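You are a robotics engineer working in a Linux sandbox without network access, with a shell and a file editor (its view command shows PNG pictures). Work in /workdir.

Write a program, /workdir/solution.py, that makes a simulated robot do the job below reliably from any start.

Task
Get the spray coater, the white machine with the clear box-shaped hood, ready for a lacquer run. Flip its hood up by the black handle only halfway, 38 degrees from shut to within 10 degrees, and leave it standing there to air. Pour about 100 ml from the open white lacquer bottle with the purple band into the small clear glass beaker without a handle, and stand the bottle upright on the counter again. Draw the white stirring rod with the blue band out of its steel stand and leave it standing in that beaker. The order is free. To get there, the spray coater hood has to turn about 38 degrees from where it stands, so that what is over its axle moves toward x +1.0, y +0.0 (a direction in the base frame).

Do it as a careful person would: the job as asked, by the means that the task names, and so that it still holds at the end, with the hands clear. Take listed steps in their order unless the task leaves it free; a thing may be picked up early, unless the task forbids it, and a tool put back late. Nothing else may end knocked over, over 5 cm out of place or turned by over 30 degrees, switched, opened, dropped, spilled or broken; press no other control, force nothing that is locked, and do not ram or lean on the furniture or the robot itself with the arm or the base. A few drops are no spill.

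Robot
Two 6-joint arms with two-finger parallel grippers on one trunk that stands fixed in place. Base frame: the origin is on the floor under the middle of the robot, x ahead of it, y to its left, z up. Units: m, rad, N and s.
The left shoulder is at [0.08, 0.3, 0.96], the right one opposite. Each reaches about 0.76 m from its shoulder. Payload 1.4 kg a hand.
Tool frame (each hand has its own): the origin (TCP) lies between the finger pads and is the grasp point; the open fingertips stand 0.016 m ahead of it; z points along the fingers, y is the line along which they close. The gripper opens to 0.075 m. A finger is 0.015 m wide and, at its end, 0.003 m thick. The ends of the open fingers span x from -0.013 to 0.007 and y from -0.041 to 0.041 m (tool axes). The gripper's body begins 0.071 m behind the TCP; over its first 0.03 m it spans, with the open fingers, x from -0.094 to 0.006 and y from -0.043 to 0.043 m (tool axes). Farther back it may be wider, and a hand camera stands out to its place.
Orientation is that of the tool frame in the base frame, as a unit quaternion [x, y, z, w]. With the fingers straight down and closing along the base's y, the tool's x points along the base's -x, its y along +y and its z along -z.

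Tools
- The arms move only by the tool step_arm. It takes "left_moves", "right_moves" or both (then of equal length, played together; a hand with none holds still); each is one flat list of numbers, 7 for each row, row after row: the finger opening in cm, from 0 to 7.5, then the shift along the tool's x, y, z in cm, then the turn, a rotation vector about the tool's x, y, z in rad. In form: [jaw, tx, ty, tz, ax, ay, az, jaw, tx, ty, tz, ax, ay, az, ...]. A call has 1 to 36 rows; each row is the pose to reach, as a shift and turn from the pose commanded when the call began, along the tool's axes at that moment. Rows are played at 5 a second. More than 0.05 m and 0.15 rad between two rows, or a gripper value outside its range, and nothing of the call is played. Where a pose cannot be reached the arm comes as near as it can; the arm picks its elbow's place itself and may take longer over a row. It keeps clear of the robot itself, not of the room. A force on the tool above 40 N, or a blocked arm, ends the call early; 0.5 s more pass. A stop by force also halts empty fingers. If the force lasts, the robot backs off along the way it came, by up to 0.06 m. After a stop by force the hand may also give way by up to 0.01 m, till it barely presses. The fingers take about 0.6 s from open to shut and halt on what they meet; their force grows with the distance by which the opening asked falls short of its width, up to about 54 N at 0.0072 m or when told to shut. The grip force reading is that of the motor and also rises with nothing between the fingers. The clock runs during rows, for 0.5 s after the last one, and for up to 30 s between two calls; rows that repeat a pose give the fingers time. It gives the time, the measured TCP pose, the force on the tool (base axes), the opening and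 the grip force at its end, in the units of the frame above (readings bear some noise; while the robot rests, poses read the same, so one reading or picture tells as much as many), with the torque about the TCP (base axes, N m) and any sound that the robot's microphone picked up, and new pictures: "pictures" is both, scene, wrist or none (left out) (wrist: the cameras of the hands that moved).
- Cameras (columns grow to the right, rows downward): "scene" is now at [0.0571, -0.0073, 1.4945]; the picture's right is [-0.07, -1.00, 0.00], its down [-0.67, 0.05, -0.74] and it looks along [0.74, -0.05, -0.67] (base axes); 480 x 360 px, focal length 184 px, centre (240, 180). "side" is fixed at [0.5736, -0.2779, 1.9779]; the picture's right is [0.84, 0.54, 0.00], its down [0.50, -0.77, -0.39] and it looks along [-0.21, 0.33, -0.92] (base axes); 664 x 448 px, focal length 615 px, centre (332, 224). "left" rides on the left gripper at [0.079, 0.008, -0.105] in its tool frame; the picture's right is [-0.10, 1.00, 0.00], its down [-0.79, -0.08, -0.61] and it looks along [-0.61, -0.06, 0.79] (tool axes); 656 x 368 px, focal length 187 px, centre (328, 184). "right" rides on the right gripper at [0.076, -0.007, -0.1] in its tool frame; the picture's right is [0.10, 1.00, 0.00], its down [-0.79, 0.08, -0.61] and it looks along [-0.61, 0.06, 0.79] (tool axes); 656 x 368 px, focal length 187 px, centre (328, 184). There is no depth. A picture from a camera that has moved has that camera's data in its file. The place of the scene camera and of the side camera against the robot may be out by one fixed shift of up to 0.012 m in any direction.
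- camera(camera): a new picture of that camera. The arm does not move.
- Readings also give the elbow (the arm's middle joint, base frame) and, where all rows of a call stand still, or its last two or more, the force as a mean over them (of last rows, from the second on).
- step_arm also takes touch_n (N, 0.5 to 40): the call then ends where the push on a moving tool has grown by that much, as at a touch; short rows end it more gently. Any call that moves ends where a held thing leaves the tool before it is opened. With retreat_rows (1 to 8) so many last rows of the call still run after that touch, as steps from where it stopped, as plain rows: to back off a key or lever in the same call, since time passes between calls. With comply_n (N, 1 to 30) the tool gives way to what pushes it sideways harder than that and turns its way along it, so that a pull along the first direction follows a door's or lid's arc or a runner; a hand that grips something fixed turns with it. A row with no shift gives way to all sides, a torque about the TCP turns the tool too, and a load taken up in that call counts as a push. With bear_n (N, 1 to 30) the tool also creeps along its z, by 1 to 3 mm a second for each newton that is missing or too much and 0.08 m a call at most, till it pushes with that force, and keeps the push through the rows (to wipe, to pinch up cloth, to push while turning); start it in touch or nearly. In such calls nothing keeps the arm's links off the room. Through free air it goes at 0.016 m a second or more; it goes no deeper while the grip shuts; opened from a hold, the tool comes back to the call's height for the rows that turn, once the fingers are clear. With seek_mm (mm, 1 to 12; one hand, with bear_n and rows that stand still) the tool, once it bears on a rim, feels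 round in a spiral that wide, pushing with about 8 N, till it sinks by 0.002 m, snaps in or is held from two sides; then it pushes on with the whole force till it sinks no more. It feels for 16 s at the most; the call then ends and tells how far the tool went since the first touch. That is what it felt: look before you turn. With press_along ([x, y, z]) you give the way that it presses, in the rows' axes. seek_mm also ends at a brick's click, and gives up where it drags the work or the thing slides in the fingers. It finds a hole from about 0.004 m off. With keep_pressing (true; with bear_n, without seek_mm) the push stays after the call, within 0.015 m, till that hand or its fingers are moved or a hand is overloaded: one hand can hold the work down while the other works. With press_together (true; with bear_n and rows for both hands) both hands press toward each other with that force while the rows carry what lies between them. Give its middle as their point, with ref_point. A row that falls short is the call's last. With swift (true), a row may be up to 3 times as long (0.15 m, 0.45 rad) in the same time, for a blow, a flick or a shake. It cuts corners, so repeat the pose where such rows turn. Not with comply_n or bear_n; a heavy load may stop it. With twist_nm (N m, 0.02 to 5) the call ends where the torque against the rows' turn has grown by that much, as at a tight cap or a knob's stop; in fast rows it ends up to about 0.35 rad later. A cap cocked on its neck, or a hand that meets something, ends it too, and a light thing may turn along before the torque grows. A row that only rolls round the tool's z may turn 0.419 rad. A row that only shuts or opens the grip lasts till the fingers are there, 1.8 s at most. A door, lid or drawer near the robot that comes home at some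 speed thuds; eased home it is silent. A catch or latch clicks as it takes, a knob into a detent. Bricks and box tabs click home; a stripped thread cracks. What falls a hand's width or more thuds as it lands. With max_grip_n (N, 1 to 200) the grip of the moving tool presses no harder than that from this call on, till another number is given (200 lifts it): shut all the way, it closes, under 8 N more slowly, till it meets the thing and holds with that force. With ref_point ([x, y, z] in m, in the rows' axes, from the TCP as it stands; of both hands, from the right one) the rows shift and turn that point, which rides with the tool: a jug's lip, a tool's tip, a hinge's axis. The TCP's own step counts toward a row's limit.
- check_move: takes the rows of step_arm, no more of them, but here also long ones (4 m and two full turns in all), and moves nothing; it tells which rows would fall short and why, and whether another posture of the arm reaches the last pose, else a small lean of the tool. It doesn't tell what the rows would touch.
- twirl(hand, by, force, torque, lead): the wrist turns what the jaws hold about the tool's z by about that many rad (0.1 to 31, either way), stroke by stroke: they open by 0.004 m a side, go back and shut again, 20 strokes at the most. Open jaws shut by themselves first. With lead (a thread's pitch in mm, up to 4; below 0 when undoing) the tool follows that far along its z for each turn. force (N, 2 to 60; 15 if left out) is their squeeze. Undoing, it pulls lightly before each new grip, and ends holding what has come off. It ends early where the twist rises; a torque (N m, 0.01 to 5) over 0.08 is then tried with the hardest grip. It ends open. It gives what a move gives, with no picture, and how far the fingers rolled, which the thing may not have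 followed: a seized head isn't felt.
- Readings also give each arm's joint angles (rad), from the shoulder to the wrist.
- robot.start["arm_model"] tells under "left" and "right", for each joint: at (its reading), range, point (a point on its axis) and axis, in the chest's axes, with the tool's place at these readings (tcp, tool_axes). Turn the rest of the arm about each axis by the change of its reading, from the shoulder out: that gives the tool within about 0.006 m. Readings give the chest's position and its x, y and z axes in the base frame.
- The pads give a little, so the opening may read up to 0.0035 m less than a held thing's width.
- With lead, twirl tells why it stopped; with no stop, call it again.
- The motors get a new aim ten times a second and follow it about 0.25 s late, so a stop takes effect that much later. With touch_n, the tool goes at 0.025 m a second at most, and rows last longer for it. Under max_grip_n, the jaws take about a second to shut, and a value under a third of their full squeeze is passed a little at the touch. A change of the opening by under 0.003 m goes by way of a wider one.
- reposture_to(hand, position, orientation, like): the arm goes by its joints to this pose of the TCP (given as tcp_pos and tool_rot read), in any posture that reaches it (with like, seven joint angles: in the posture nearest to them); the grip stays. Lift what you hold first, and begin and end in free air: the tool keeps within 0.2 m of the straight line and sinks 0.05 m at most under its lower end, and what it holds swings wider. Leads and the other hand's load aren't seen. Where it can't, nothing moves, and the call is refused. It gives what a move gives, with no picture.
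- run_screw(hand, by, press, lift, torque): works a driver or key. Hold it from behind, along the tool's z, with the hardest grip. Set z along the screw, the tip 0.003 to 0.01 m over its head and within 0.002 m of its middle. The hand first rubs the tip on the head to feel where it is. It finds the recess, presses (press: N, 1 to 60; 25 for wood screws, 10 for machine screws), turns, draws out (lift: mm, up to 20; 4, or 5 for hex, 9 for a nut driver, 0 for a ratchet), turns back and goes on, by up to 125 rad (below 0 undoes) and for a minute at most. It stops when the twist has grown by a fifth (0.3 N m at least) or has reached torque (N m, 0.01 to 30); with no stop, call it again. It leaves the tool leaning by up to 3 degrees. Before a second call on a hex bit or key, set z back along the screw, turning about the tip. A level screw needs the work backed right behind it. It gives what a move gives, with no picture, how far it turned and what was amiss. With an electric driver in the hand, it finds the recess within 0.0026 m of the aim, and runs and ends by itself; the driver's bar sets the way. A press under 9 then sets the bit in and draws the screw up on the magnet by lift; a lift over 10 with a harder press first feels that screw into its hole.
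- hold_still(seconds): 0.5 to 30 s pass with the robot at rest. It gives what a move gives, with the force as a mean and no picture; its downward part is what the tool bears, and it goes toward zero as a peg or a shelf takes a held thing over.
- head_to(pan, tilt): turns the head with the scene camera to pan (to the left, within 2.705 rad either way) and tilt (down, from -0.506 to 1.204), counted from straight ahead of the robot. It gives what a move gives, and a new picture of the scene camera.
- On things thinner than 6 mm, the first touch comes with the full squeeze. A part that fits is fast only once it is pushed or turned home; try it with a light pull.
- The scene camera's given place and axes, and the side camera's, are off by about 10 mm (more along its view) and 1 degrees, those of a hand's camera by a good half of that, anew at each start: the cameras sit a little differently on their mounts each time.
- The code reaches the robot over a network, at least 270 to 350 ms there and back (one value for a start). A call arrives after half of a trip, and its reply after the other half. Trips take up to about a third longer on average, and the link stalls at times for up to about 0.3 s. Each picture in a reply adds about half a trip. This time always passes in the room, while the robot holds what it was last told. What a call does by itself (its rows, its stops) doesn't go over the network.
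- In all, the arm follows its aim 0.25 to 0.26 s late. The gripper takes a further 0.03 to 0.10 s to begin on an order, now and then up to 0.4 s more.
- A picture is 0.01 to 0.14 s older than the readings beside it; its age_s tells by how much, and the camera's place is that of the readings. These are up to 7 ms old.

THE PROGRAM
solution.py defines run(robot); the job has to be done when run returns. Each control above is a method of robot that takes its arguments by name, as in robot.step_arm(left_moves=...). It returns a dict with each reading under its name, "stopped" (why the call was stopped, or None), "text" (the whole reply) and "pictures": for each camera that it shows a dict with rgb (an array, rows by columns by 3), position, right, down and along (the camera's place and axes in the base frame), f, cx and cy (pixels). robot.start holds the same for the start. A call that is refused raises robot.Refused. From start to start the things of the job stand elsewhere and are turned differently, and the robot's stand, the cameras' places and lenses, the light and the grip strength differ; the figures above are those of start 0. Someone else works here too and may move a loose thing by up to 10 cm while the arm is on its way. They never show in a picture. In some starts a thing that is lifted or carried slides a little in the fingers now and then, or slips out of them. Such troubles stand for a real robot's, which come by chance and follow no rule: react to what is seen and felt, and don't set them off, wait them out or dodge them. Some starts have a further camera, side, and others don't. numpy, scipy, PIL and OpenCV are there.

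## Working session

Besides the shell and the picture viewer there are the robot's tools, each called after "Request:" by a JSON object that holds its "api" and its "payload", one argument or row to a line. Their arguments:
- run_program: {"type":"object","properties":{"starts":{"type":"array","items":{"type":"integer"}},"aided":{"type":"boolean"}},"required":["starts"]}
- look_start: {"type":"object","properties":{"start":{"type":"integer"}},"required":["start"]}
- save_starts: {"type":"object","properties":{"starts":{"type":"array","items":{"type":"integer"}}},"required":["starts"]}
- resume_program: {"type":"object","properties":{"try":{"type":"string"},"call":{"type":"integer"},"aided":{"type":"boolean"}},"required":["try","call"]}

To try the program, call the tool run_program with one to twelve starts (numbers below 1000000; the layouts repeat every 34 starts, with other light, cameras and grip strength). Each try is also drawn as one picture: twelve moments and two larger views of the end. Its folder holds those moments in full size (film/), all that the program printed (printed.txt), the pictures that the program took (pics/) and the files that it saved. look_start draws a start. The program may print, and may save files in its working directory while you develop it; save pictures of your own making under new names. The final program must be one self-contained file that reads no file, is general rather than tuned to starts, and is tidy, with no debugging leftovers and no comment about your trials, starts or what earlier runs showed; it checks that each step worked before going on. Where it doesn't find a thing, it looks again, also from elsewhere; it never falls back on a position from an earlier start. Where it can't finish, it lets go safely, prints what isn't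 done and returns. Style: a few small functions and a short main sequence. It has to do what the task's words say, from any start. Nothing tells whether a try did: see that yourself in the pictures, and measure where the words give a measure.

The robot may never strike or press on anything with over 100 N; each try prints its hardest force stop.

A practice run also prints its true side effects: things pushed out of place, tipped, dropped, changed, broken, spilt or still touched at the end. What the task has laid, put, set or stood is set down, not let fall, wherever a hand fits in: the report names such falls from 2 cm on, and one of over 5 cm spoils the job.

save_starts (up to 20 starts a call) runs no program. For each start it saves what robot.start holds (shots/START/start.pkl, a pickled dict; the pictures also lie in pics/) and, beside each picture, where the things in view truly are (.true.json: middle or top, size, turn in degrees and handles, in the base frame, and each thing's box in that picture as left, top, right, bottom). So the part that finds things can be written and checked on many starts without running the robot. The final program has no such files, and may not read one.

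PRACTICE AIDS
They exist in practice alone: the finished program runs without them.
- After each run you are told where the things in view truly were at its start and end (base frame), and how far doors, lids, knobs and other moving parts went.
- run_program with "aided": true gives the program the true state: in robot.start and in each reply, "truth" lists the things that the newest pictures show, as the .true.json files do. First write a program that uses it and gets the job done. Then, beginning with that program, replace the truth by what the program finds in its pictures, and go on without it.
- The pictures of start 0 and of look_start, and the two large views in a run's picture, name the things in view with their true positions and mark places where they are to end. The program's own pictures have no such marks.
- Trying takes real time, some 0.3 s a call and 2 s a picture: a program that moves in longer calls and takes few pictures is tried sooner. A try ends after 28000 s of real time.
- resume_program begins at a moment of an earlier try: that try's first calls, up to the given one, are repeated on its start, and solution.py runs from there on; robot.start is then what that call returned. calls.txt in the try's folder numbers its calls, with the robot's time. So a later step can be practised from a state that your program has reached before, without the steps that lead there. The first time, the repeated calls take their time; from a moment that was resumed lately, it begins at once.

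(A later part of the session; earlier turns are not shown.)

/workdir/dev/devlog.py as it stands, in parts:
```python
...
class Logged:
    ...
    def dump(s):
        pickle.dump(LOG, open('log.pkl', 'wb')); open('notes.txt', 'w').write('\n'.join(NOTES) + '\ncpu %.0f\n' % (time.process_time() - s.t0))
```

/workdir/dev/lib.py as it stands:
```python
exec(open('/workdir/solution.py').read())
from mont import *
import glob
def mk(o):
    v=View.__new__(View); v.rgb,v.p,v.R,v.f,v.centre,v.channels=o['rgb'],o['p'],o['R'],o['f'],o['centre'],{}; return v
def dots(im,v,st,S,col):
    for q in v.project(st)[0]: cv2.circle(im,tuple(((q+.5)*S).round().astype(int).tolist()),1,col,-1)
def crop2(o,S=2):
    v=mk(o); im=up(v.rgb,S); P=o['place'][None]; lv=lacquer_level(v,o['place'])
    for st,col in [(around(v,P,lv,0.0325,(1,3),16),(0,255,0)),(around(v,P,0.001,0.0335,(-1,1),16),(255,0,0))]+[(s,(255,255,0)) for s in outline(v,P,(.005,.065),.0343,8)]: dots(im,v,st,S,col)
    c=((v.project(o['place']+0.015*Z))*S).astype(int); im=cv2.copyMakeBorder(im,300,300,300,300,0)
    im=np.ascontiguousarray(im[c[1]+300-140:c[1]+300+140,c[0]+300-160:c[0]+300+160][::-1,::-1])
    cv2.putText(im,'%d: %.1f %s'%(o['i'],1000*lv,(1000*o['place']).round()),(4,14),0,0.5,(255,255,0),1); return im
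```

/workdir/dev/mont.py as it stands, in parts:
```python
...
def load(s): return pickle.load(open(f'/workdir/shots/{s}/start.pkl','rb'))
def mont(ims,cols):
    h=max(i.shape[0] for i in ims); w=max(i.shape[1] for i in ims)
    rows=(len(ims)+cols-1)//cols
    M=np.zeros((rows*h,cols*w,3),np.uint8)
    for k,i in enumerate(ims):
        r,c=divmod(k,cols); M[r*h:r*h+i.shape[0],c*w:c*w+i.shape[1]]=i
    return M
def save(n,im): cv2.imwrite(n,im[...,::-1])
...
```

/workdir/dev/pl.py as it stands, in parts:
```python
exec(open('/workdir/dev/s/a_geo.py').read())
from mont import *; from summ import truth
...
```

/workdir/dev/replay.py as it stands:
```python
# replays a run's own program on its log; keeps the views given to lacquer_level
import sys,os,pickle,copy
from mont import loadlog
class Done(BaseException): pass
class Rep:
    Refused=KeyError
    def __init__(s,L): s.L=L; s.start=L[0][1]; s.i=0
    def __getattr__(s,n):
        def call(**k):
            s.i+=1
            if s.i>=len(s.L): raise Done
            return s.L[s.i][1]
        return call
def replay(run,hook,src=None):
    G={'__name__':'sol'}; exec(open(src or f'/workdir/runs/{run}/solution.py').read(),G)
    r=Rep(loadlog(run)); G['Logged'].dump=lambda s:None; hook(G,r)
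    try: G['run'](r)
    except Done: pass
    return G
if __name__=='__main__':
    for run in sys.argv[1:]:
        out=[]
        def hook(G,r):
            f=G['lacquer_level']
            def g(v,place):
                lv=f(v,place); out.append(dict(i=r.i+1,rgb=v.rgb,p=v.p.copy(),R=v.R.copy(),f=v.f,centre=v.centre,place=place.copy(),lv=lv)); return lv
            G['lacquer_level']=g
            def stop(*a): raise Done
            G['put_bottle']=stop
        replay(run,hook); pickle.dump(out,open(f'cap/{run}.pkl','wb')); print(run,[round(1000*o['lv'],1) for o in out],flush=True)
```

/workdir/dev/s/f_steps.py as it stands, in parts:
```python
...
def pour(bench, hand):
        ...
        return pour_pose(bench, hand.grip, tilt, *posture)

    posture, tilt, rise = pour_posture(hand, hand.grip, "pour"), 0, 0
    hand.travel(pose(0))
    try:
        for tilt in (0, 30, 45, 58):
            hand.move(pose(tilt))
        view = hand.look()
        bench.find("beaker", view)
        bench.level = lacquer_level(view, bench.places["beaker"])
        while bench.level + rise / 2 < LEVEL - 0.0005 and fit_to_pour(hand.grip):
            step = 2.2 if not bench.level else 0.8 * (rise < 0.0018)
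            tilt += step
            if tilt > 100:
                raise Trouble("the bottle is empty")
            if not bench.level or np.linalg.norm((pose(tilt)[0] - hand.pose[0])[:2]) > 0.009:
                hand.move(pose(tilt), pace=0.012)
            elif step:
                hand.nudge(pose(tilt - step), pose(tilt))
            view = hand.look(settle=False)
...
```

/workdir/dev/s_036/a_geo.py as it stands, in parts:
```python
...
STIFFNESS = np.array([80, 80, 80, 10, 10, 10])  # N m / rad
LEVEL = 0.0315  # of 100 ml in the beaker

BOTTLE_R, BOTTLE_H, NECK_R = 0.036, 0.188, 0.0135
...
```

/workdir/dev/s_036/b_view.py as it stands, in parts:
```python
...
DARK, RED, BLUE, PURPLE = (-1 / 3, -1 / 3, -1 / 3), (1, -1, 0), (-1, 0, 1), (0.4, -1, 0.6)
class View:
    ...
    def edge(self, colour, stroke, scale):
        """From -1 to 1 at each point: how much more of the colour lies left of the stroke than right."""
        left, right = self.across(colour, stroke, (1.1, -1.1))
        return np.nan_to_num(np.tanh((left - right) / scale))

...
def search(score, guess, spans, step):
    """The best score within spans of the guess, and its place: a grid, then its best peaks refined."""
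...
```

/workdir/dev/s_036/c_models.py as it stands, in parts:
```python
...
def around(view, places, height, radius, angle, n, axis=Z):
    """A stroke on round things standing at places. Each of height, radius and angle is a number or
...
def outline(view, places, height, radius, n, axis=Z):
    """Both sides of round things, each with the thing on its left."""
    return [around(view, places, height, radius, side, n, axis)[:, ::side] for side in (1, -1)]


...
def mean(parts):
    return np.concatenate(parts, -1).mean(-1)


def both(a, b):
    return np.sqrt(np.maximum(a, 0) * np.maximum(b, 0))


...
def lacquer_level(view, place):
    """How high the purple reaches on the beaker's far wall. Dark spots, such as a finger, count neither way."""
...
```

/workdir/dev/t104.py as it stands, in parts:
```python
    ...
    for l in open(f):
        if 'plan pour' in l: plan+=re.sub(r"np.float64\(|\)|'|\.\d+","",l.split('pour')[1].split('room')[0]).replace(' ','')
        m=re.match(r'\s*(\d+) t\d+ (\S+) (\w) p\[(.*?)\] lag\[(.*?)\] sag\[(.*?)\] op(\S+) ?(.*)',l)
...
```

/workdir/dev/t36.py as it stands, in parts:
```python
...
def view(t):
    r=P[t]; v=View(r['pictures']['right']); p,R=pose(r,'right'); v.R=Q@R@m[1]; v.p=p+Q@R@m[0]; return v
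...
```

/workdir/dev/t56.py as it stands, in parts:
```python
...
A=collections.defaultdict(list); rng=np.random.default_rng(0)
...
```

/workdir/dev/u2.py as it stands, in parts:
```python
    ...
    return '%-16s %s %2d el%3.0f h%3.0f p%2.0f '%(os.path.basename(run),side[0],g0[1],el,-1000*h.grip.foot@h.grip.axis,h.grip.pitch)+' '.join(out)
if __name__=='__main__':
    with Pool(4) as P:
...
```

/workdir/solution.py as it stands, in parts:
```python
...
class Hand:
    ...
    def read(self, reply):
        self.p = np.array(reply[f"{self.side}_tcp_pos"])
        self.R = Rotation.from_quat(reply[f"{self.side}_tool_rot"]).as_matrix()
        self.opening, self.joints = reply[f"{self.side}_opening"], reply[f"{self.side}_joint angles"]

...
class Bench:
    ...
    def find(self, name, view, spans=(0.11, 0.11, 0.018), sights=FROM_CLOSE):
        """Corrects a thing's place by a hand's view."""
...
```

Request:
{"api": "run_program", "payload": {
  "starts": [284233,372919,718298,148618]
}}

```text
start 284233: the program ran to its end; ended at 369 s after 204 calls; force stops 0; side effects: none; picture: runs/039_start284233/film.png
truly, at the start (base frame, m): spray coater hood middle [0.777, 0.12, 1.112], turned to -0.0 degrees (shut 0.0, open 75.0); lacquer bottle middle [0.602, -0.128, 0.994], turned 117.0 degrees; lab beaker middle [0.56, 0.039, 0.947], turned 42.0 degrees; wash counter top [0.55, -0.05, 0.9], turned -90.0 degrees; stirring rod middle [0.495, 0.329, 1.008], turned -180.0 degrees; lid middle [0.57, -0.21, 0.908], turned -180.0 degrees; stirring rod stand middle [0.495, 0.329, 0.937], turned -180.0 degrees; spray coater power switch middle [0.653, 0.252, 0.946], turned to -7.0 degrees (shut -7.0, open 7.0); spray coater start button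 middle [0.654, 0.204, 0.946], slid to -0.0 (shut 0.0, open 0.003); spray coater stop button middle [0.654, 0.154, 0.946], slid to -0.0 (shut 0.0, open 0.003); circuit board middle [0.55, -0.65, 0.908], turned -180.0 degrees; ultraviolet curing box power switch middle [0.763, -0.261, 1.048], turned to -7.0 degrees (shut -7.0, open 7.0); ultraviolet curing box stop button middle [0.764, -0.356, 1.048], slid to -0.0 (shut 0.0, open 0.003); ultraviolet curing box drawer middle [0.799, -0.37, 0.951], slid to 0.0 (shut 0.0, open 0.16); potting mould middle [0.55, 0.637, 0.925], turned -90.0 degrees; wash cupboard second door middle [0.46, 0.415, 0.493], turned to 0.0 degrees (shut 0.0, open 95.0)
truly, at the end (base frame, m): spray coater hood middle [0.78, 0.12, 1.233], turned to 38.4 degrees (shut 0.0, open 75.0); lacquer bottle middle [0.579, -0.128, 0.994], turned 125.0 degrees; lab beaker middle [0.56, 0.039, 0.947], turned 42.0 degrees; wash counter top [0.55, -0.05, 0.9], turned -90.0 degrees; stirring rod middle [0.539, 0.051, 0.992], turned 149.0 degrees; stirring rod stand middle [0.495, 0.329, 0.937], turned 180.0 degrees; lid middle [0.57, -0.21, 0.908], turned -180.0 degrees; potting mould middle [0.55, 0.637, 0.925], turned -90.0 degrees; circuit board middle [0.55, -0.65, 0.908], turned -180.0 degrees; spray coater power switch middle [0.653, 0.252, 0.946], turned to -7.0 degrees (shut -7.0, open 7.0)
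truly, parts that move: spray coater hood turns from 0 (shut) to 75 (open) degrees: -0 at the start, -0 to 38.4 on the way, 38.4 at the end; spray coater power switch turns from -7 (shut) to 7 (open) degrees: -7 at the start, -7 to -7 on the way, -7 at the end; spray coater start button slides from 0 (shut) to 3 (open) mm: -0 at the start, -0 to -0 on the way, -0 at the end; spray coater stop button slides from 0 (shut) to 3 (open) mm: -0 at the start, -0 to -0 on the way, -0 at the end; ultraviolet curing box power switch turns from -7 (shut) to 7 (open) degrees: -7 at the start, -7 to -7 on the way, -7 at the end; ultraviolet curing box stop button slides from 0 (shut) to 3 (open) mm: -0 at the start, -0 to -0 on the way, -0 at the end; ultraviolet curing box drawer slides from 0 (shut) to 160 (open) mm: 0 at the start, 0 to 0 on the way, 0 at the end; wash cupboard second door turns from 0 (shut) to 95 (open) degrees: 0 at the start, 0 to 0 on the way, 0 at the end
Trying again, as the bottle has slid too far in the fingers.
Trying again, as the bottle slipped out of the fingers.

start 372919: the program ran to its end; ended at 536 s after 303 calls; force stops 0; side effects: none; picture: runs/039_start372919/film.png
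truly, at the start (base frame, m): spray coater hood middle [0.727, 0.02, 1.112], turned to -0.0 degrees (shut 0.0, open 75.0); lacquer bottle middle [0.555, -0.213, 0.994], turned 29.0 degrees; lab beaker middle [0.556, 0.167, 0.947], turned -180.0 degrees; wash counter top [0.5, -0.15, 0.9], turned -90.0 degrees; stirring rod middle [0.445, 0.228, 1.008], turned -180.0 degrees; stirring rod stand middle [0.445, 0.228, 0.937], turned -180.0 degrees; lid middle [0.52, -0.31, 0.908], turned -180.0 degrees; potting mould middle [0.5, 0.536, 0.925], turned -90.0 degrees; spray coater power switch middle [0.603, 0.152, 0.946], turned to -7.0 degrees (shut -7.0, open 7.0); spray coater start button middle [0.604, 0.104, 0.946], slid to -0.0 (shut 0.0, open 0.003); spray coater stop button middle [0.604, 0.054, 0.946], slid to -0.0 (shut 0.0, open 0.003); wash cupboard second door middle [0.41, 0.315, 0.493], turned to 0.0 degrees (shut 0.0, open 95.0); wash cupboard third door middle [0.41, -0.175, 0.493], turned to 0.0 degrees (shut 0.0, open 95.0); ultraviolet curing box power switch middle [0.713, -0.361, 1.048], turned to -7.0 degrees (shut -7.0, open 7.0)
truly, at the end (base frame, m): spray coater hood middle [0.728, 0.02, 1.227], turned to 36.3 degrees (shut 0.0, open 75.0); lacquer bottle middle [0.546, -0.161, 0.994], turned 38.0 degrees; lab beaker middle [0.556, 0.167, 0.947], turned -180.0 degrees; wash counter top [0.5, -0.15, 0.9], turned -90.0 degrees; stirring rod middle [0.529, 0.166, 0.991], turned -168.0 degrees; stirring rod stand middle [0.445, 0.228, 0.937], turned -180.0 degrees; potting mould middle [0.5, 0.536, 0.925], turned -90.0 degrees; lid middle [0.52, -0.31, 0.908], turned -180.0 degrees; measuring jug middle [0.5, 0.695, 0.972], turned -90.0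 degrees; vacuum chamber pump switch middle [0.633, 0.502, 0.943], turned to -7.0 degrees (shut -7.0, open 7.0); vacuum chamber power switch middle [0.633, 0.546, 0.943], turned to -7.0 degrees (shut -7.0, open 7.0)
truly, parts that move: spray coater hood turns from 0 (shut) to 75 (open) degrees: -0 at the start, -0 to 36.4 on the way, 36.3 at the end; spray coater power switch turns from -7 (shut) to 7 (open) degrees: -7 at the start, -7 to -7 on the way, -7 at the end; spray coater start button slides from 0 (shut) to 3 (open) mm: -0 at the start, -0 to -0 on the way, -0 at the end; spray coater stop button slides from 0 (shut) to 3 (open) mm: -0 at the start, -0 to -0 on the way, -0 at the end; wash cupboard second door turns from 0 (shut) to 95 (open) degrees: 0 at the start, 0 to 0 on the way, 0 at the end; wash cupboard third door turns from 0 (shut) to 95 (open) degrees: 0 at the start, 0 to 0 on the way, 0 at the end; ultraviolet curing box power switch turns from -7 (shut) to 7 (open) degrees: -7 at the start, -7 to -7 on the way, -7 at the end; vacuum chamber power switch turns from -7 (shut) to 7 (open) degrees: -7 at the start, -7 to -7 on the way, -7 at the end
Trying again, as the bottle has slid too far in the fingers.
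Trying again, as the bottle has slid too far in the fingers.
Trying again, as the bottle slipped out of the fingers.

start 718298: the program ran to its end; ended at 505 s after 344 calls; force stops 0; side effects: none; picture: runs/039_start718298/film.png
truly, at the start (base frame, m): spray coater hood middle [0.727, 0.02, 1.112], turned to -0.0 degrees (shut 0.0, open 75.0); lacquer bottle middle [0.478, -0.16, 0.994], turned 118.0 degrees; lab beaker middle [0.561, 0.133, 0.947], turned 159.0 degrees; wash counter top [0.5, -0.15, 0.9], turned -90.0 degrees; stirring rod middle [0.445, 0.205, 1.008], turned -180.0 degrees; stirring rod stand middle [0.445, 0.205, 0.937], turned -180.0 degrees; lid middle [0.52, -0.31, 0.908], turned -180.0 degrees; potting mould middle [0.5, 0.513, 0.925], turned -90.0 degrees; spray coater power switch middle [0.603, 0.152, 0.946], turned to -7.0 degrees (shut -7.0, open 7.0); spray coater start button middle [0.604, 0.104, 0.946], slid to -0.0 (shut 0.0, open 0.003); spray coater stop button middle [0.604, 0.054, 0.946], slid to -0.0 (shut 0.0, open 0.003); vacuum chamber pump switch middle [0.633, 0.502, 0.943], turned to -7.0 degrees (shut -7.0, open 7.0); wash cupboard second door middle [0.41, 0.315, 0.493], turned to 0.0 degrees (shut 0.0, open 95.0); vacuum chamber power switch middle [0.633, 0.546, 0.943], turned to -7.0 degrees (shut -7.0, open 7.0); wash cupboard third door middle [0.41, -0.175, 0.493], turned to 0.0 degrees (shut 0.0, open 95.0); measuring jug middle [0.5, 0.673, 0.972], turned -90.0 degrees
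truly, at the end (base frame, m): spray coater hood middle [0.731, 0.02, 1.235], turned to 38.8 degrees (shut 0.0, open 75.0); lacquer bottle middle [0.479, -0.156, 0.994], turned 108.0 degrees; lab beaker middle [0.561, 0.133, 0.947], turned 159.0 degrees; wash counter top [0.5, -0.15, 0.9], turned -90.0 degrees; stirring rod middle [0.534, 0.13, 0.991], turned -168.0 degrees; potting mould middle [0.5, 0.513, 0.925], turned -90.0 degrees; stirring rod stand middle [0.445, 0.205, 0.937], turned -180.0 degrees; lid middle [0.52, -0.31, 0.908], turned -180.0 degrees; measuring jug middle [0.5, 0.673, 0.972], turned -90.0 degrees; vacuum chamber pump switch middle [0.633, 0.502, 0.943], turned to -7.0 degrees (shut -7.0, open 7.0); vacuum chamber power switch middle [0.633, 0.546, 0.943], turned to -7.0 degrees (shut -7.0, open 7.0)
truly, parts that move: spray coater hood turns from 0 (shut) to 75 (open) degrees: -0 at the start, -0 to 38.9 on the way, 38.8 at the end; spray coater power switch turns from -7 (shut) to 7 (open) degrees: -7 at the start, -7 to -7 on the way, -7 at the end; spray coater start button slides from 0 (shut) to 3 (open) mm: -0 at the start, -0 to -0 on the way, -0 at the end; spray coater stop button slides from 0 (shut) to 3 (open) mm: -0 at the start, -0 to -0 on the way, -0 at the end; vacuum chamber pump switch turns from -7 (shut) to 7 (open) degrees: -7 at the start, -7 to -7 on the way, -7 at the end; wash cupboard second door turns from 0 (shut) to 95 (open) degrees: 0 at the start, 0 to 0 on the way, 0 at the end; vacuum chamber power switch turns from -7 (shut) to 7 (open) degrees: -7 at the start, -7 to -7 on the way, -7 at the end; wash cupboard third door turns from 0 (shut) to 95 (open) degrees: 0 at the start, 0 to 0 on the way,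 0 at the end
Trying again, as the bottle has slid too far in the fingers.
Trying again, as the bottle has slid too far in the fingers.

start 148618: the program ran to its end; ended at 456 s after 234 calls; force stops 0; side effects: none; picture: runs/039_start148618/film.png
truly, at the start (base frame, m): spray coater hood middle [0.727, 0.07, 1.112], turned to -0.0 degrees (shut 0.0, open 75.0); lacquer bottle middle [0.541, -0.137, 0.994], turned -10.0 degrees; lab beaker middle [0.556, 0.02, 0.947], turned 93.0 degrees; wash counter top [0.5, -0.1, 0.9], turned -90.0 degrees; stirring rod middle [0.445, 0.151, 1.008], turned -180.0 degrees; stirring rod stand middle [0.445, 0.151, 0.937], turned -180.0 degrees; lid middle [0.52, -0.26, 0.908], turned -180.0 degrees; potting mould middle [0.5, 0.459, 0.925], turned -90.0 degrees; spray coater power switch middle [0.603, 0.202, 0.946], turned to -7.0 degrees (shut -7.0, open 7.0); measuring jug middle [0.5, 0.619, 0.972], turned -90.0 degrees; wash cupboard second door middle [0.41, 0.365, 0.493], turned to 0.0 degrees (shut 0.0, open 95.0); vacuum chamber pump switch middle [0.633, 0.552, 0.943], turned to -7.0 degrees (shut -7.0, open 7.0); ultraviolet curing box power switch middle [0.713, -0.311, 1.048], turned to -7.0 degrees (shut -7.0, open 7.0); wash cupboard third door middle [0.41, -0.125, 0.493], turned to 0.0 degrees (shut 0.0, open 95.0); vacuum chamber power switch middle [0.633, 0.596, 0.943], turned to -7.0 degrees (shut -7.0, open 7.0); circuit board middle [0.5, -0.7, 0.908], turned -180.0 degrees
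truly, at the end (base frame, m): spray coater hood middle [0.73, 0.07, 1.233], turned to 38.4 degrees (shut 0.0, open 75.0); lacquer bottle middle [0.547, -0.14, 0.994], turned 1.0 degrees; lab beaker middle [0.556, 0.02, 0.947], turned 93.0 degrees; wash counter top [0.5, -0.1, 0.9], turned -90.0 degrees; stirring rod middle [0.532, 0.028, 0.992], turned -165.0 degrees; potting mould middle [0.5, 0.459, 0.925], turned -90.0 degrees; lid middle [0.52, -0.26, 0.908], turned -180.0 degrees; measuring jug middle [0.5, 0.619, 0.972], turned -90.0 degrees; stirring rod stand middle [0.445, 0.15, 0.937], turned 180.0 degrees; circuit board middle [0.5, -0.7, 0.908], turned -180.0 degrees; spray coater power switch middle [0.603, 0.202, 0.946], turned to -7.0 degrees (shut -7.0, open 7.0); vacuum chamber pump switch middle [0.633, 0.552, 0.943], turned to -7.0 degrees (shut -7.0, open 7.0)
truly, parts that move: spray coater hood turns from 0 (shut) to 75 (open) degrees: -0 at the start, -0 to 38.4 on the way, 38.4 at the end; spray coater power switch turns from -7 (shut) to 7 (open) degrees: -7 at the start, -7 to -7 on the way, -7 at the end; wash cupboard second door turns from 0 (shut) to 95 (open) degrees: 0 at the start, 0 to 0 on the way, 0 at the end; vacuum chamber pump switch turns from -7 (shut) to 7 (open) degrees: -7 at the start, -7 to -7 on the way, -7 at the end; ultraviolet curing box power switch turns from -7 (shut) to 7 (open) degrees: -7 at the start, -7 to -7 on the way, -7 at the end; wash cupboard third door turns from 0 (shut) to 95 (open) degrees: 0 at the start, 0 to 0 on the way, 0 at the end; vacuum chamber power switch turns from -7 (shut) to 7 (open) degrees: -7 at the start, -7 to -7 on the way, -7 at the end; spray coater nozzle slides from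 0 (shut) to 140 (open) mm: 0 at the start, 0 to 0 on the way, 0 at the end
Trying again, as the bottle has slid too far in the fingers.
Trying again, as the bottle has slid too far in the fingers.
```

```bash
cd /workdir/runs; for r in 039_* 038_*; do echo "== $r"; grep -E 'TROUBLE|LEVEL|plan take|plan pour|spot beaker|spot bottle' $r/notes.txt | tr -s ' ' | cut -c1-70 | sed 's/np.float64//; s/ 900. \]/]/' | tr '\n' ';' | cut -c1-1100; echo; grep -E '^ +tilt' $r/notes.txt | awk '$4>0{printf "%s:%s ",$2,$4}'; echo; done; for r in 039_start284233 039_start372919; do echo == $r; grep -B7 'TROUBLE the bottle slipped' $r/notes.txt | sed 's#attempt/persist/##' | cut -c1-150; done
```

```text
== 039_start148618
 spot beaker 0.52 [565.1 20.8]; spot bottle 0.43 [ 553.1 -142.8]; spot beaker 0.52 [564.9 20.8]; spot bottle 0.43 [ 552.9 -143.2]; spot beaker 0.52 [564.6 20.8]; spot bottle 0.43 [ 551.8 -142.2]; spot beaker 0.52 [565.3 20.8]; spot bottle 0.43 [ 552.6 -143.]; plan take the bottle and pour ['right', 20, 0] room 19; TROUBLE the bottle has slid too far in the fingers; spot beaker 0.51 [564.9 20.8]; spot bottle 0.46 [ 562.1 -145.8]; spot beaker 0.51 [565.1 21.]; spot bottle 0.46 [ 561.9 -145.5]; plan take the bottle and pour ['right', 20, 10] room 19; plan pour ['right', (18.556146356270325), 72, -1] room 23; TROUBLE the bottle has slid too far in the fingers; spot beaker 0.37 [568.6 22.]; spot bottle 0.44 [ 558.8 -144.5]; spot beaker 0.38 [568.1 21.]; spot bottle 0.44 [ 558.8 -144.5]; plan take the bottle and pour ['right', 20, -10] room 19; plan pour ['right', (19.851030973265985), 72, -1] room 20; spot beaker 0.67 [572.1 21.2]; spot bottle 0.45 [ 559.3 -145.5]; spot beaker 0.66 [570.5 21.8]; spot bottle 0.45 [ 558.6 -145.]; LEVEL 32.0; spot beaker 0.66 [573.6 21.5]; spot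 bottle 0.45 [

77.8:8.0 77.8:11.0 58.8:4.5 59.6:5.0 60.4:4.5 61.2:5.0 62.0:4.5 62.8:4.5 63.6:4.5 64.4:5.0 65.2:5.0 66.0:4.5 66.8:4.0 67.6:4.0 68.4:4.0 69.2:5.0 70.0:5.0 70.8:3.5 71.6:3.5 72.4:4.0 73.2:3.5 74.0:5.0 74.8:3.5 75.6:3.5 76.4:3.0 77.2:4.0 78.0:5.0 78.8:6.0 79.6:10.0 79.6:13.0 79.6:13.5 80.4:16.0 80.4:18.5 80.4:19.5 81.2:21.5 81.2:23.0 82.0:25.0 82.0:27.5 82.0:28.0 82.8:30.5 
== 039_start284233
 spot bottle 0.53 [ 588. -114.8]; spot beaker 0.74 [546.7 53.5]; spot bottle 0.53 [ 587.9 -114.5]; spot beaker 0.75 [546.7 53.5]; spot bottle 0.52 [ 588.2 -114.2]; spot beaker 0.75 [546.9 53.8]; spot bottle 0.53 [ 587.9 -114.2]; spot beaker 0.74 [546.9 53.3]; plan take the bottle and pour ['right', 20, 0] room 19; TROUBLE the bottle has slid too far in the fingers; spot bottle 0.49 [ 588.9 -114.2]; spot beaker 0.74 [546.9 53.5]; spot bottle 0.5 [ 588.9 -114.2]; spot beaker 0.74 [546.7 53.5]; plan take the bottle and pour ['right', 20, 10] room 19; TROUBLE the bottle slipped out of the fingers; spot bottle 0.57 [ 570.2 -114.8]; spot beaker 0.74 [547.2 54.]; spot bottle 0.56 [ 569.9 -115.8]; spot beaker 0.75 [546.7 53.2]; plan take the bottle and pour ['right', 20, -10] room 19; plan pour ['right', (20.996946563527633), 48, -1] room 21; spot bottle 0.53 [ 565.2 -113.2]; spot beaker 0.63 [547.5 54.2]; spot bottle 0.52 [ 565.5 -114.]; spot beaker 0.63 [547.5 54.8]; LEVEL 32.0; spot bottle 0.52 [ 565.2 -114.5]; spot beaker 0.66 [547.5 53.5];

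77.8:6.0 77.8:8.5 77.8:10.0 78.6:14.0 78.6:15.5 79.4:17.5 79.4:19.5 79.4:20.0 80.2:22.5 80.2:24.0 81.0:26.5 81.0:27.5 81.8:29.5 81.8:31.0 
== 039_start372919
 spot beaker 0.61 [552.9 164.]; spot bottle 0.32 [ 554.7 -217.5]; spot beaker 0.6 [552.7 164.8]; spot bottle 0.32 [ 554.7 -217.8]; spot beaker 0.6 [552.9 164.2]; spot bottle 0.32 [ 554.4 -217.2]; spot beaker 0.6 [552.9 164.5]; spot bottle 0.32 [ 554.9 -217.2]; plan take the bottle and pour ['left', 9, -50] room 8; TROUBLE the bottle has slid too far in the fingers; spot beaker 0.6 [551.7 165.5]; spot bottle 0.37 [ 552.4 -218.]; spot beaker 0.59 [552.7 164.8]; spot bottle 0.37 [ 552.2 -218.]; plan take the bottle and pour ['left', 9, -60] room 8; plan pour ['left', (9.859436692696235), 0, 1] room 17; TROUBLE the bottle has slid too far in the fingers; spot beaker 0.44 [556.2 165.5]; spot bottle 0.39 [ 546.2 -170.]; spot beaker 0.43 [556.7 165.8]; spot bottle 0.39 [ 546.2 -170.5]; plan take the bottle and pour ['left', 20, -40] room 11; TROUBLE the bottle slipped out of the fingers; spot beaker 0.43 [556.2 166.2]; spot bottle 0.37 [ 545.2 -168.8]; spot beaker 0.43 [556.4 165.8]; spot bottle 0.37 [ 544.7 -168.2]; plan take the bottle and pour ['left', 20, -30] room 13; plan pour ['left'

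77.8:4.0 77.8:6.5 77.8:7.5 78.6:11.0 58.8:3.5 59.6:3.5 60.4:3.5 61.2:2.5 62.0:3.5 62.8:2.5 63.6:3.0 64.4:3.0 65.2:3.0 66.0:2.5 66.8:2.5 67.6:2.5 68.4:2.0 69.2:2.5 70.0:2.5 70.8:2.5 71.6:2.0 72.4:2.0 73.2:2.0 74.0:2.5 74.8:2.0 75.6:2.0 76.4:1.5 77.2:2.0 78.0:2.0 78.8:3.0 79.6:5.0 79.6:6.5 80.4:9.0 80.4:11.0 80.4:12.0 81.2:14.5 81.2:15.5 82.0:18.5 82.0:21.0 82.0:22.0 82.8:25.5 82.8:26.0 83.6:27.5 84.4:32.0 
== 039_start718298
 spot bottle 0.37 [ 479. -166.8]; spot beaker 0.57 [558. 133.2]; spot bottle 0.37 [ 478.9 -166.5]; spot beaker 0.57 [558. 133.5]; spot bottle 0.39 [ 479.7 -167.]; spot beaker 0.57 [558.2 133.2]; spot bottle 0.39 [ 479. -166.2]; spot beaker 0.58 [558. 133.2]; plan take the bottle and pour ['left', 20, -10] room 20; TROUBLE the bottle has slid too far in the fingers; spot bottle 0.35 [ 480.2 -165.5]; spot beaker 0.57 [557.7 133.2]; spot bottle 0.35 [ 480.2 -165.5]; spot beaker 0.57 [557.9 133.]; plan take the bottle and pour ['left', 20, -20] room 20; plan pour ['left', (21.203211369774728), 0, 1] room 19; TROUBLE the bottle has slid too far in the fingers; spot bottle 0.37 [ 479.2 -165.2]; spot beaker 0.41 [558.7 133.5]; spot bottle 0.37 [ 478.9 -166.2]; spot beaker 0.41 [559.5 134.]; plan take the bottle and pour ['left', 20, -30] room 20; plan pour ['left', (17.708168819476708), 0, 1] room 20; spot bottle 0.35 [ 480. -162.3]; spot beaker 0.66 [564.7 133.8]; spot bottle 0.35 [ 479.5 -163.2]; spot beaker 0.66 [564.5 134.2]; LEVEL 42.5; spot bottle 0.35 [ 479.2 -164.]; spot beaker 0.67

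77.8:4.5 77.8:5.0 78.6:9.0 78.6:10.5 79.4:12.5 58.8:4.5 59.6:5.0 60.4:5.5 61.2:5.0 62.0:5.5 62.8:5.0 63.6:5.5 64.4:5.0 65.2:4.5 66.0:5.0 66.8:5.0 67.6:4.5 68.4:4.0 69.2:4.5 70.0:4.5 70.8:4.5 71.6:4.5 72.4:4.5 73.2:4.0 74.0:4.0 74.8:4.5 75.6:4.0 76.4:4.0 77.2:3.5 78.0:3.5 78.8:5.0 79.6:7.0 79.6:9.0 79.6:9.5 80.4:11.0 81.2:14.5 81.2:16.0 82.0:20.5 82.0:22.0 82.8:24.5 82.8:26.5 82.8:28.0 83.6:30.5 
== 038_start284233
 spot bottle 0.5 [ 590.9 -117.8]; spot beaker 0.74 [546.4 51.8]; spot bottle 0.51 [ 590.2 -116.]; spot beaker 0.74 [546.7 52.5]; spot bottle 0.5 [ 590.9 -117.]; spot beaker 0.74 [546.4 52.]; spot bottle 0.5 [ 590.4 -116.8]; spot beaker 0.73 [546.7 52.2]; plan take the bottle and pour ['right', 20, 0] room 19; plan pour ['right', (17.834219534405488), 64, -1] room 20; spot bottle 0.52 [ 590.7 -117.8]; spot beaker 0.67 [548.9 52.2]; spot bottle 0.52 [ 590.4 -117.2]; spot beaker 0.65 [549.2 52.5]; LEVEL 34.5; spot bottle 0.51 [ 591.2 -118.2]; spot beaker 0.67 [551.2 52.2];

77.8:4.5 77.8:7.0 77.8:8.5 78.6:11.5 78.6:13.0 79.4:17.0 79.4:18.0 80.2:22.0 80.2:21.5 81.0:25.0 81.0:27.0 81.0:28.5 81.8:30.0 82.6:32.5 
== 039_start284233
 58 t132 pour_lacquer/move r p[ 593 -129 1005] lag[ 8  2 44] sag[ 2.  -6.1 -0.1] op69.6 
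 59 t133 pour_lacquer/move* r p[ 593 -130 1006] lag[ 9  3 56] sag[ 2.7 -8.  -0.2] op69.6 
 60 t134 pour_lacquer/move* r p[ 593 -129 1012] lag[11  3 61] sag[ 3.3 -9.  -0.3] op69.6 
 61 t136 pour_lacquer/move* r p[ 608 -125 1081] lag[-2 -1  4] sag[ 0.1 -0.2 -0. ] op26.7 
 62 t137 pour_lacquer/move/let_go/move r p[ 608 -125 1080] lag[0 0 0] sag[-0.   0.  -0.2] op26.7 
 63 t139 pour_lacquer/move/let_go/set_jaw r p[ 608 -126 1080] lag[0 0 0] sag[ 0.1  0.  -0.1] op75.0 
 64 t141 pour_lacquer/move/let_go/move r p[ 540 -139 1100] lag[-3  1  1] sag[ 0.2  0.3 -0.3] op75.0 
      TROUBLE the bottle slipped out of the fingers
== 039_start372919
149 t267 pour_lacquer/take/take/move l p[ 551 -171  986] lag[ 3  0 -6] sag[ 0.5  0.4 -0.1] op75.4 
150 t268 pour_lacquer/take/take/set_jaw l p[ 551 -172  986] lag[ 2  1 -6] sag[ 0.6  0.4 -0. ] op69.1 
151 t270 pour_lacquer/move l p[ 543 -162  990] lag[ 9 -8 41] sag[-4.8 -4.7  0. ] op69.1 
152 t273 pour_lacquer/move l p[ 562 -179 1071] lag[-2  1  8] sag[-0.3 -0.3 -0. ] op27.8 
153 t274 pour_lacquer/move/let_go/move l p[ 561 -179 1070] lag[0 0 1] sag[-0.  -0.2 -0. ] op27.8 
154 t276 pour_lacquer/move/let_go/set_jaw l p[ 561 -180 1072] lag[ 0  0 -1] sag[ 0.  -0.   0.2] op75.0 
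155 t278 pour_lacquer/move/let_go/move l p[ 510 -131 1081] lag[-4 -1  7] sag[-0.8 -0.6  0.2] op75.0 
      TROUBLE the bottle slipped out of the fingers
```

```bash
cd /workdir/dev; for r in 148618 372919 718298; do grep -E 'LEVEL' /workdir/runs/039_start$r/notes.txt; grep -E -A1 'plan pour|find beaker' /workdir/runs/039_start$r/notes.txt | grep -E 'find beaker' | awk '{printf "%s ",$0}' | tr -s ' ' | sed 's/find beaker//g' | cut -c1-420; echo; done
cat > u3.py <<'EOF'
from replay import *
for run in sys.argv[1:]:
    out=[]
    def hook(G,r):
        f=G['lacquer_level']; p0=G['pour']; n=[0]
        def g(v,place):
            lv=f(v,place); out.append(dict(i=r.i+1,n=n[0],rgb=v.rgb,p=v.p.copy(),R=v.R.copy(),f=v.f,centre=v.centre,place=place.copy(),lv=lv)); return lv
        def p(*a): n[0]+=1; return p0(*a)
        G['lacquer_level']=g; G['pour']=p
    replay(run,hook); pickle.dump(out,open(f'cap/{run}.pkl','wb')); print(run,len(out),flush=True)
EOF
(OMP_NUM_THREADS=1 python u3.py 039_start148618 039_start718298 & OMP_NUM_THREADS=1 python u3.py 039_start372919; wait) | grep -v Trying
python - <<'EOF'
from lib import *
ims=[]
for r in '148618 372919 718298'.split():
    O=pickle.load(open(f'cap/039_start{r}.pkl','rb'))
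    a=[o for o in O if o['n']==1]; b=[o for o in O if o['n']==2]
    for o in (a[-1],b[0],b[-2],b[-1]): ims.append(crop2(o,2))
save('/tmp/a.png',mont(ims,4))
EOF
```

```text
      LEVEL 32.0
  0.86 [5.4 0.2 0.8]  0.84 [1.1 0.6 0. ]  0.84 [-0.4 -0.4 0. ]  0.83 [ 0.4 -0.9 0. ]  0.86 [-0.4 0.6 0. ]  0.8 [-0.4 -0.9 0. ]  0.85 [1.1 0.6 0. ]  0.87 [-0.5 -1.1 0. ]  0.88 [ 0.2 -0.6 0. ]  0.67 [ 2.1 -0.2 8. ]  0.39 [-3.9 -0.8 7.9] 

      LEVEL 43.0
  0.83 [9. 0.4 2.1]  0.84 [-0.4 -0.8 0. ]  0.82 [ 0.2 -0.4 0. ]  0.85 [0. 0.6 0. ]  0.84 [ 0. -0.9 0. ]  0.85 [0. 0. 0.]  0.88 [-0.2 0. 0. ]  0.87 [0.2 0. 0. ]  0.88 [-0.2 0. 0. ]  0.82 [11.6 -1.1 3.4]  0.5 [-5.8 -3.4 0.4] 

      LEVEL 42.5
  0.78 [ 8.1 -0.5 -0.6]  0.72 [0.5 0.5 0. ]  0.74 [-0.5 -0.9 0. ]  0.76 [0. 0.4 0. ]  0.73 [0.4 0.2 0. ]  0.74 [-0.9 -0.8 0. ]  0.71 [0.7 0.9 0. ]  0.71 [-0.8 -0.9 0. ]  0.71 [0.9 0.8 0. ]  0.56 [9.2 3. 4.3]  0.45 [-2.3 -1.7 -0.2] 

039_start148618 99
039_start372919 107
039_start718298 105
```

View /tmp/a.png

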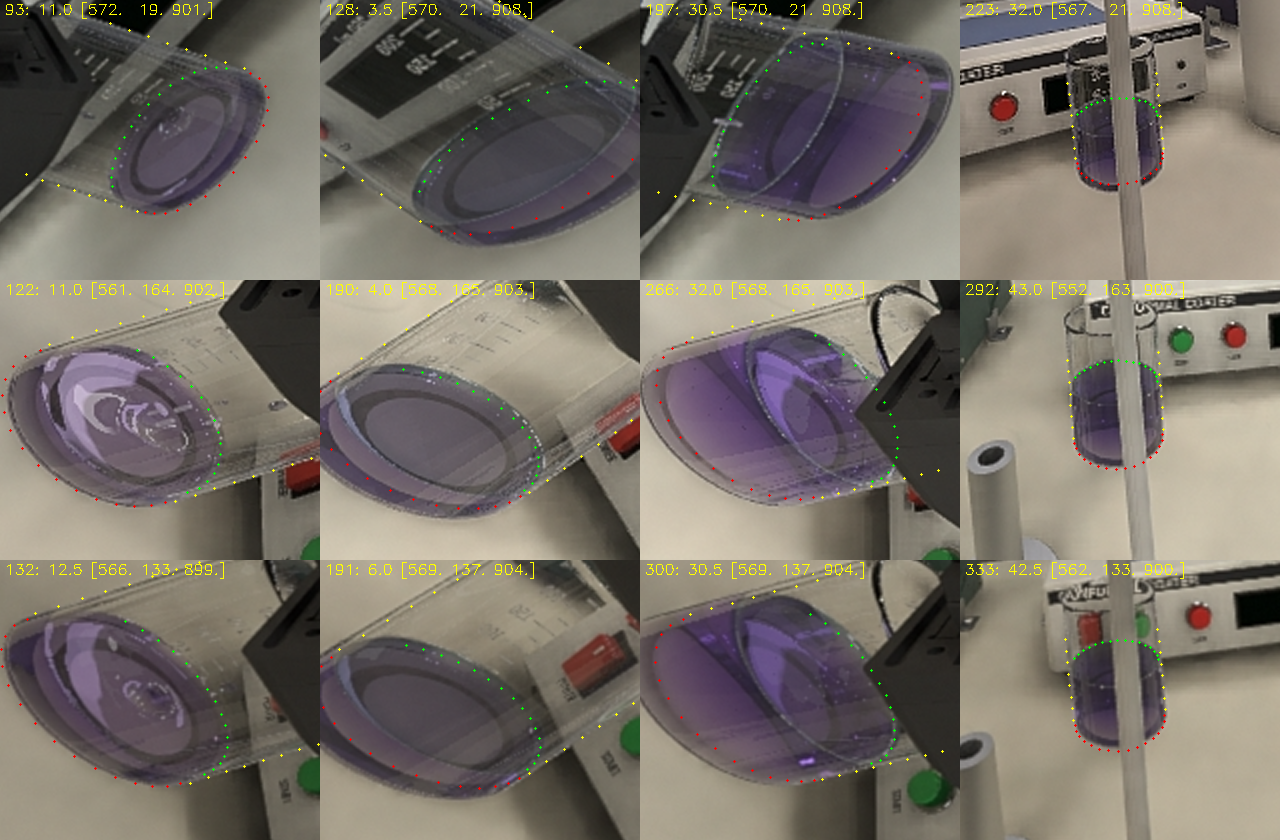

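```bash
cd /workdir/dev; ls cap | tr '\n' ' '; cat > u4.py <<'EOF'
from lib import *
from multiprocessing import Pool
def walls(view,places): return np.minimum(*[mean([np.abs(view.edge(DARK, s, 0.15))]) for s in outline(view, places, (0.005, 0.065), 0.0343, 12)])
def wetA(view,places):
    lacquer = outline(view, places, (0.004, 0.02), 0.033, 5) + [around(view, places, 0.003, 0.033, (-0.9, 0.9), 16)]
    return both(walls(view,places),mean([view.edge(PURPLE, s, 0.15) for s in lacquer]))
def wetB(view,places):
    return both(walls(view,places),mean([view.edge(PURPLE, around(view, places, 0.002, 0.0335, (-1, 1), 24), 0.08)]))
def wetC(view,places):
    s=around(view, places, 0.001, 0.0335, (-1, 1), 24)
    return both(walls(view,places),mean([view.edge(PURPLE, s, 0.08),view.edge(DARK, s, 0.15)]))
M=[wetA,wetB,wetC]
def one(o):
    v=mk(o); out=[]
    for m in M:
        s,pl=search(partial(m,v),o['place']+(0.004,-0.005,0.002),(0.045,0.045,0.018),0.003)
        out.append((s,*(1000*(pl-o['place'])),1000*(lacquer_level(v,pl)-o['lv'])))
    return out
if __name__=='__main__':
    items=[];second=[]
    for f in sorted(glob.glob('cap/*.pkl')):
        O=pickle.load(open(f,'rb'))
        if '039' in f: second.append([o for o in O if o['n']==2][0]); O=[o for o in O if o['n']==1]
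        for want in (0.005,0.012,0.024):
            c=[o for o in O if abs(o['lv']-want)<0.003]
            if c: items.append(dict(c[0],want=want,run=f))
    np.set_printoptions(precision=2,suppress=True,linewidth=200)
    with Pool(2) as P: A=np.array(P.map(one,items)); B=np.array(P.map(one,second))
    for want in (0.005,0.012,0.024):
        a=A[[o['want']==want for o in items]]
        for k,m in enumerate(M): print(want,m.__name__,len(a),'score',np.percentile(a[:,k,0],[0,10,50]),'xy',np.percentile(np.hypot(a[:,k,1],a[:,k,2]),[50,90,100]),'dlevel',np.percentile(a[:,k,4],[0,10,50,90,100]))
    print(B)
EOF
time OMP_NUM_THREADS=1 python u4.py
```

```text
014_start14.pkl 014_start26.pkl 015_start0.pkl 016_start1.pkl 016_start13.pkl 016_start16.pkl 016_start2.pkl 016_start5.pkl 016_start7.pkl 017_start41.pkl 017_start69.pkl 017_start74.pkl 017_start82.pkl 018_start205.pkl 018_start210.pkl 018_start211.pkl 018_start212.pkl 018_start218.pkl 018_start220.pkl 019_start218.pkl 019_start222.pkl 019_start224.pkl 019_start236.pkl 039_start148618.pkl 039_start372919.pkl 039_start718298.pkl 0.005 wetA 16 score [0.25 0.36 0.46] xy [ 4.88  8.1  10.61] dlevel [-4.5   1.5   4.25  8.    9.5 ]
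0.005 wetB 16 score [0.34 0.5  0.63] xy [ 4.14 10.28 15.66] dlevel [-4.5  -0.25  2.5   6.75  8.  ]
0.005 wetC 16 score [0.5  0.59 0.68] xy [1.6 4.8 8.7] dlevel [-1.   -1.    0.75  2.25  8.5 ]
0.012 wetA 10 score [0.48 0.49 0.55] xy [ 2.23  7.55 10.12] dlevel [-0.5  -0.05  5.25  7.2   9.  ]
0.012 wetB 10 score [0.63 0.65 0.73] xy [ 1.02  4.1  10.41] dlevel [-2.   -1.55  3.75  6.15  7.5 ]
0.012 wetC 10 score [0.71 0.72 0.74] xy [ 1.49 11.38 12.87] dlevel [-1.5 -0.6  2.5  7.1 12.5]
0.024 wetA 8 score [0.5  0.52 0.6 ] xy [ 2.87  7.94 10.78] dlevel [-1.5 -0.8  0.5  6.8  7.5]
0.024 wetB 8 score [0.65 0.65 0.7 ] xy [ 4.84 11.74 12.4 ] dlevel [-2.   -1.65  0.75  6.5  10.  ]
0.024 wetC 8 score [0.68 0.7  0.73] xy [ 7.21 14.44 15.87] dlevel [-5.   -4.3   1.25  6.65 10.5 ]
[[[ 0.45 -0.86  0.07 -6.82  8.5 ]
  [ 0.69 -0.89 -0.32 -5.11  7.  ]
  [ 0.74 -0.5   0.07 -5.89  8.  ]]

 [[ 0.5   0.61  0.25 -7.18  6.5 ]
  [ 0.74 -1.82 -1.64 -2.5   4.  ]
  [ 0.79 -1.43 -1.25 -2.32  3.5 ]]

 [[ 0.5  -5.36 -3.5  -3.82  8.  ]
  [ 0.67 -5.9  -4.04 -0.67  5.  ]
  [ 0.71 -5.36 -3.86 -0.46  4.5 ]]]
real	0m12.919s
user	0m22.249s
sys	0m0.437s
```

```bash
cd /workdir/dev; python - <<'EOF'
p='/workdir/dev/s/f_steps.py'; s=open(p).read()
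old='''        bench.find("beaker", view)
        bench.level = lacquer_level(view, bench.places["beaker"])
'''
new='''        bench.find("beaker", view)
        if bench.level:  # lacquer from before makes the bottom look higher, so its known level sets the height
            bench.places["beaker"][2] += lacquer_level(view, bench.places["beaker"]) - (bench.level + AFTERFLOW)
'''
assert old in s
open(p,'w').write(s.replace(old,new))
p='/workdir/dev/s/a_geo.py'; s=open(p).read()
old='''LEVEL = 0.0315  # of 100 ml in the beaker
'''
assert old in s
open(p,'w').write(s.replace(old,old+'''AFTERFLOW = 0.002  # the rise while the bottle tips back
'''))
EOF
cat > devslid.py <<'EOF'


_pour, _fit, STATE = pour, fit_to_pour, {"stopped": False, "bench": None}
def pour(bench, hand):
    STATE["bench"] = bench
    return _pour(bench, hand)
def fit_to_pour(grip):
    bench = STATE["bench"]
    if bench and not STATE["stopped"]:
        limit = {0: 0.003, 1: 0.011, 2: 0.02}[int(bench.places["beaker"][1] > 0.08) + int(bench.places["beaker"][1] > 0.15)]
        if bench.level > limit:
            STATE["stopped"] = True
            return False
    return _fit(grip)
EOF
./build.sh devslid.py; sed -n '/^def pour(/,/^def clear_of/p' ../solution.py
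```

```text
1118 ../solution.py
def pour(bench, hand):
    """Tips the bottle a little at a time while the hand's camera watches the lacquer rise."""
    def pose(tilt):
        return pour_pose(bench, hand.grip, tilt, *posture)

    posture, tilt, rise = pour_posture(hand, hand.grip, "pour"), 0, 0
    hand.travel(pose(0))
    try:
        for tilt in (0, 30, 45, 58):
            hand.move(pose(tilt))
        view = hand.look()
        bench.find("beaker", view)
        if bench.level:  # lacquer from before makes the bottom look higher, so its known level sets the height
            bench.places["beaker"][2] += lacquer_level(view, bench.places["beaker"]) - (bench.level + AFTERFLOW)
        while bench.level + rise / 2 < LEVEL - 0.0005 and fit_to_pour(hand.grip):
            step = 2.2 if not bench.level else 0.8 * (rise < 0.0018)
            tilt += step
            if tilt > 100:
                raise Trouble("the bottle is empty")
            if not bench.level or np.linalg.norm((pose(tilt)[0] - hand.pose[0])[:2]) > 0.009:
                hand.move(pose(tilt), pace=0.012)
            elif step:
                hand.nudge(pose(tilt - step), pose(tilt))
            view = hand.look(settle=False)
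            if not lacquer_level(view, bench.places["beaker"]):  # lacquer bends the light that shows its bottom
                bench.find("beaker", view, (0.009, 0.009, 0))
            rise = lacquer_level(view, bench.places["beaker"]) - bench.level
            note("tilt", round(tilt, 1), "level", round(1000 * (bench.level + rise), 1))  #DEV
            if rise < -0.008:
                raise Trouble("the lacquer in the beaker is no longer seen")
            bench.level += rise
    finally:
        for back in (65, 45, 30, 0):
            if back < tilt and hand.grip:
                hand.move(pose(back), pace=0.03)


def clear_of_hood(bench, place):
def pour(bench, hand):
    STATE["bench"] = bench
    return _pour(bench, hand)
def fit_to_pour(grip):
    bench = STATE["bench"]
    if bench and not STATE["stopped"]:
        limit = {0: 0.003, 1: 0.011, 2: 0.02}[int(bench.places["beaker"][1] > 0.08) + int(bench.places["beaker"][1] > 0.15)]
        if bench.level > limit:
            STATE["stopped"] = True
            return False
    return _fit(grip)
```

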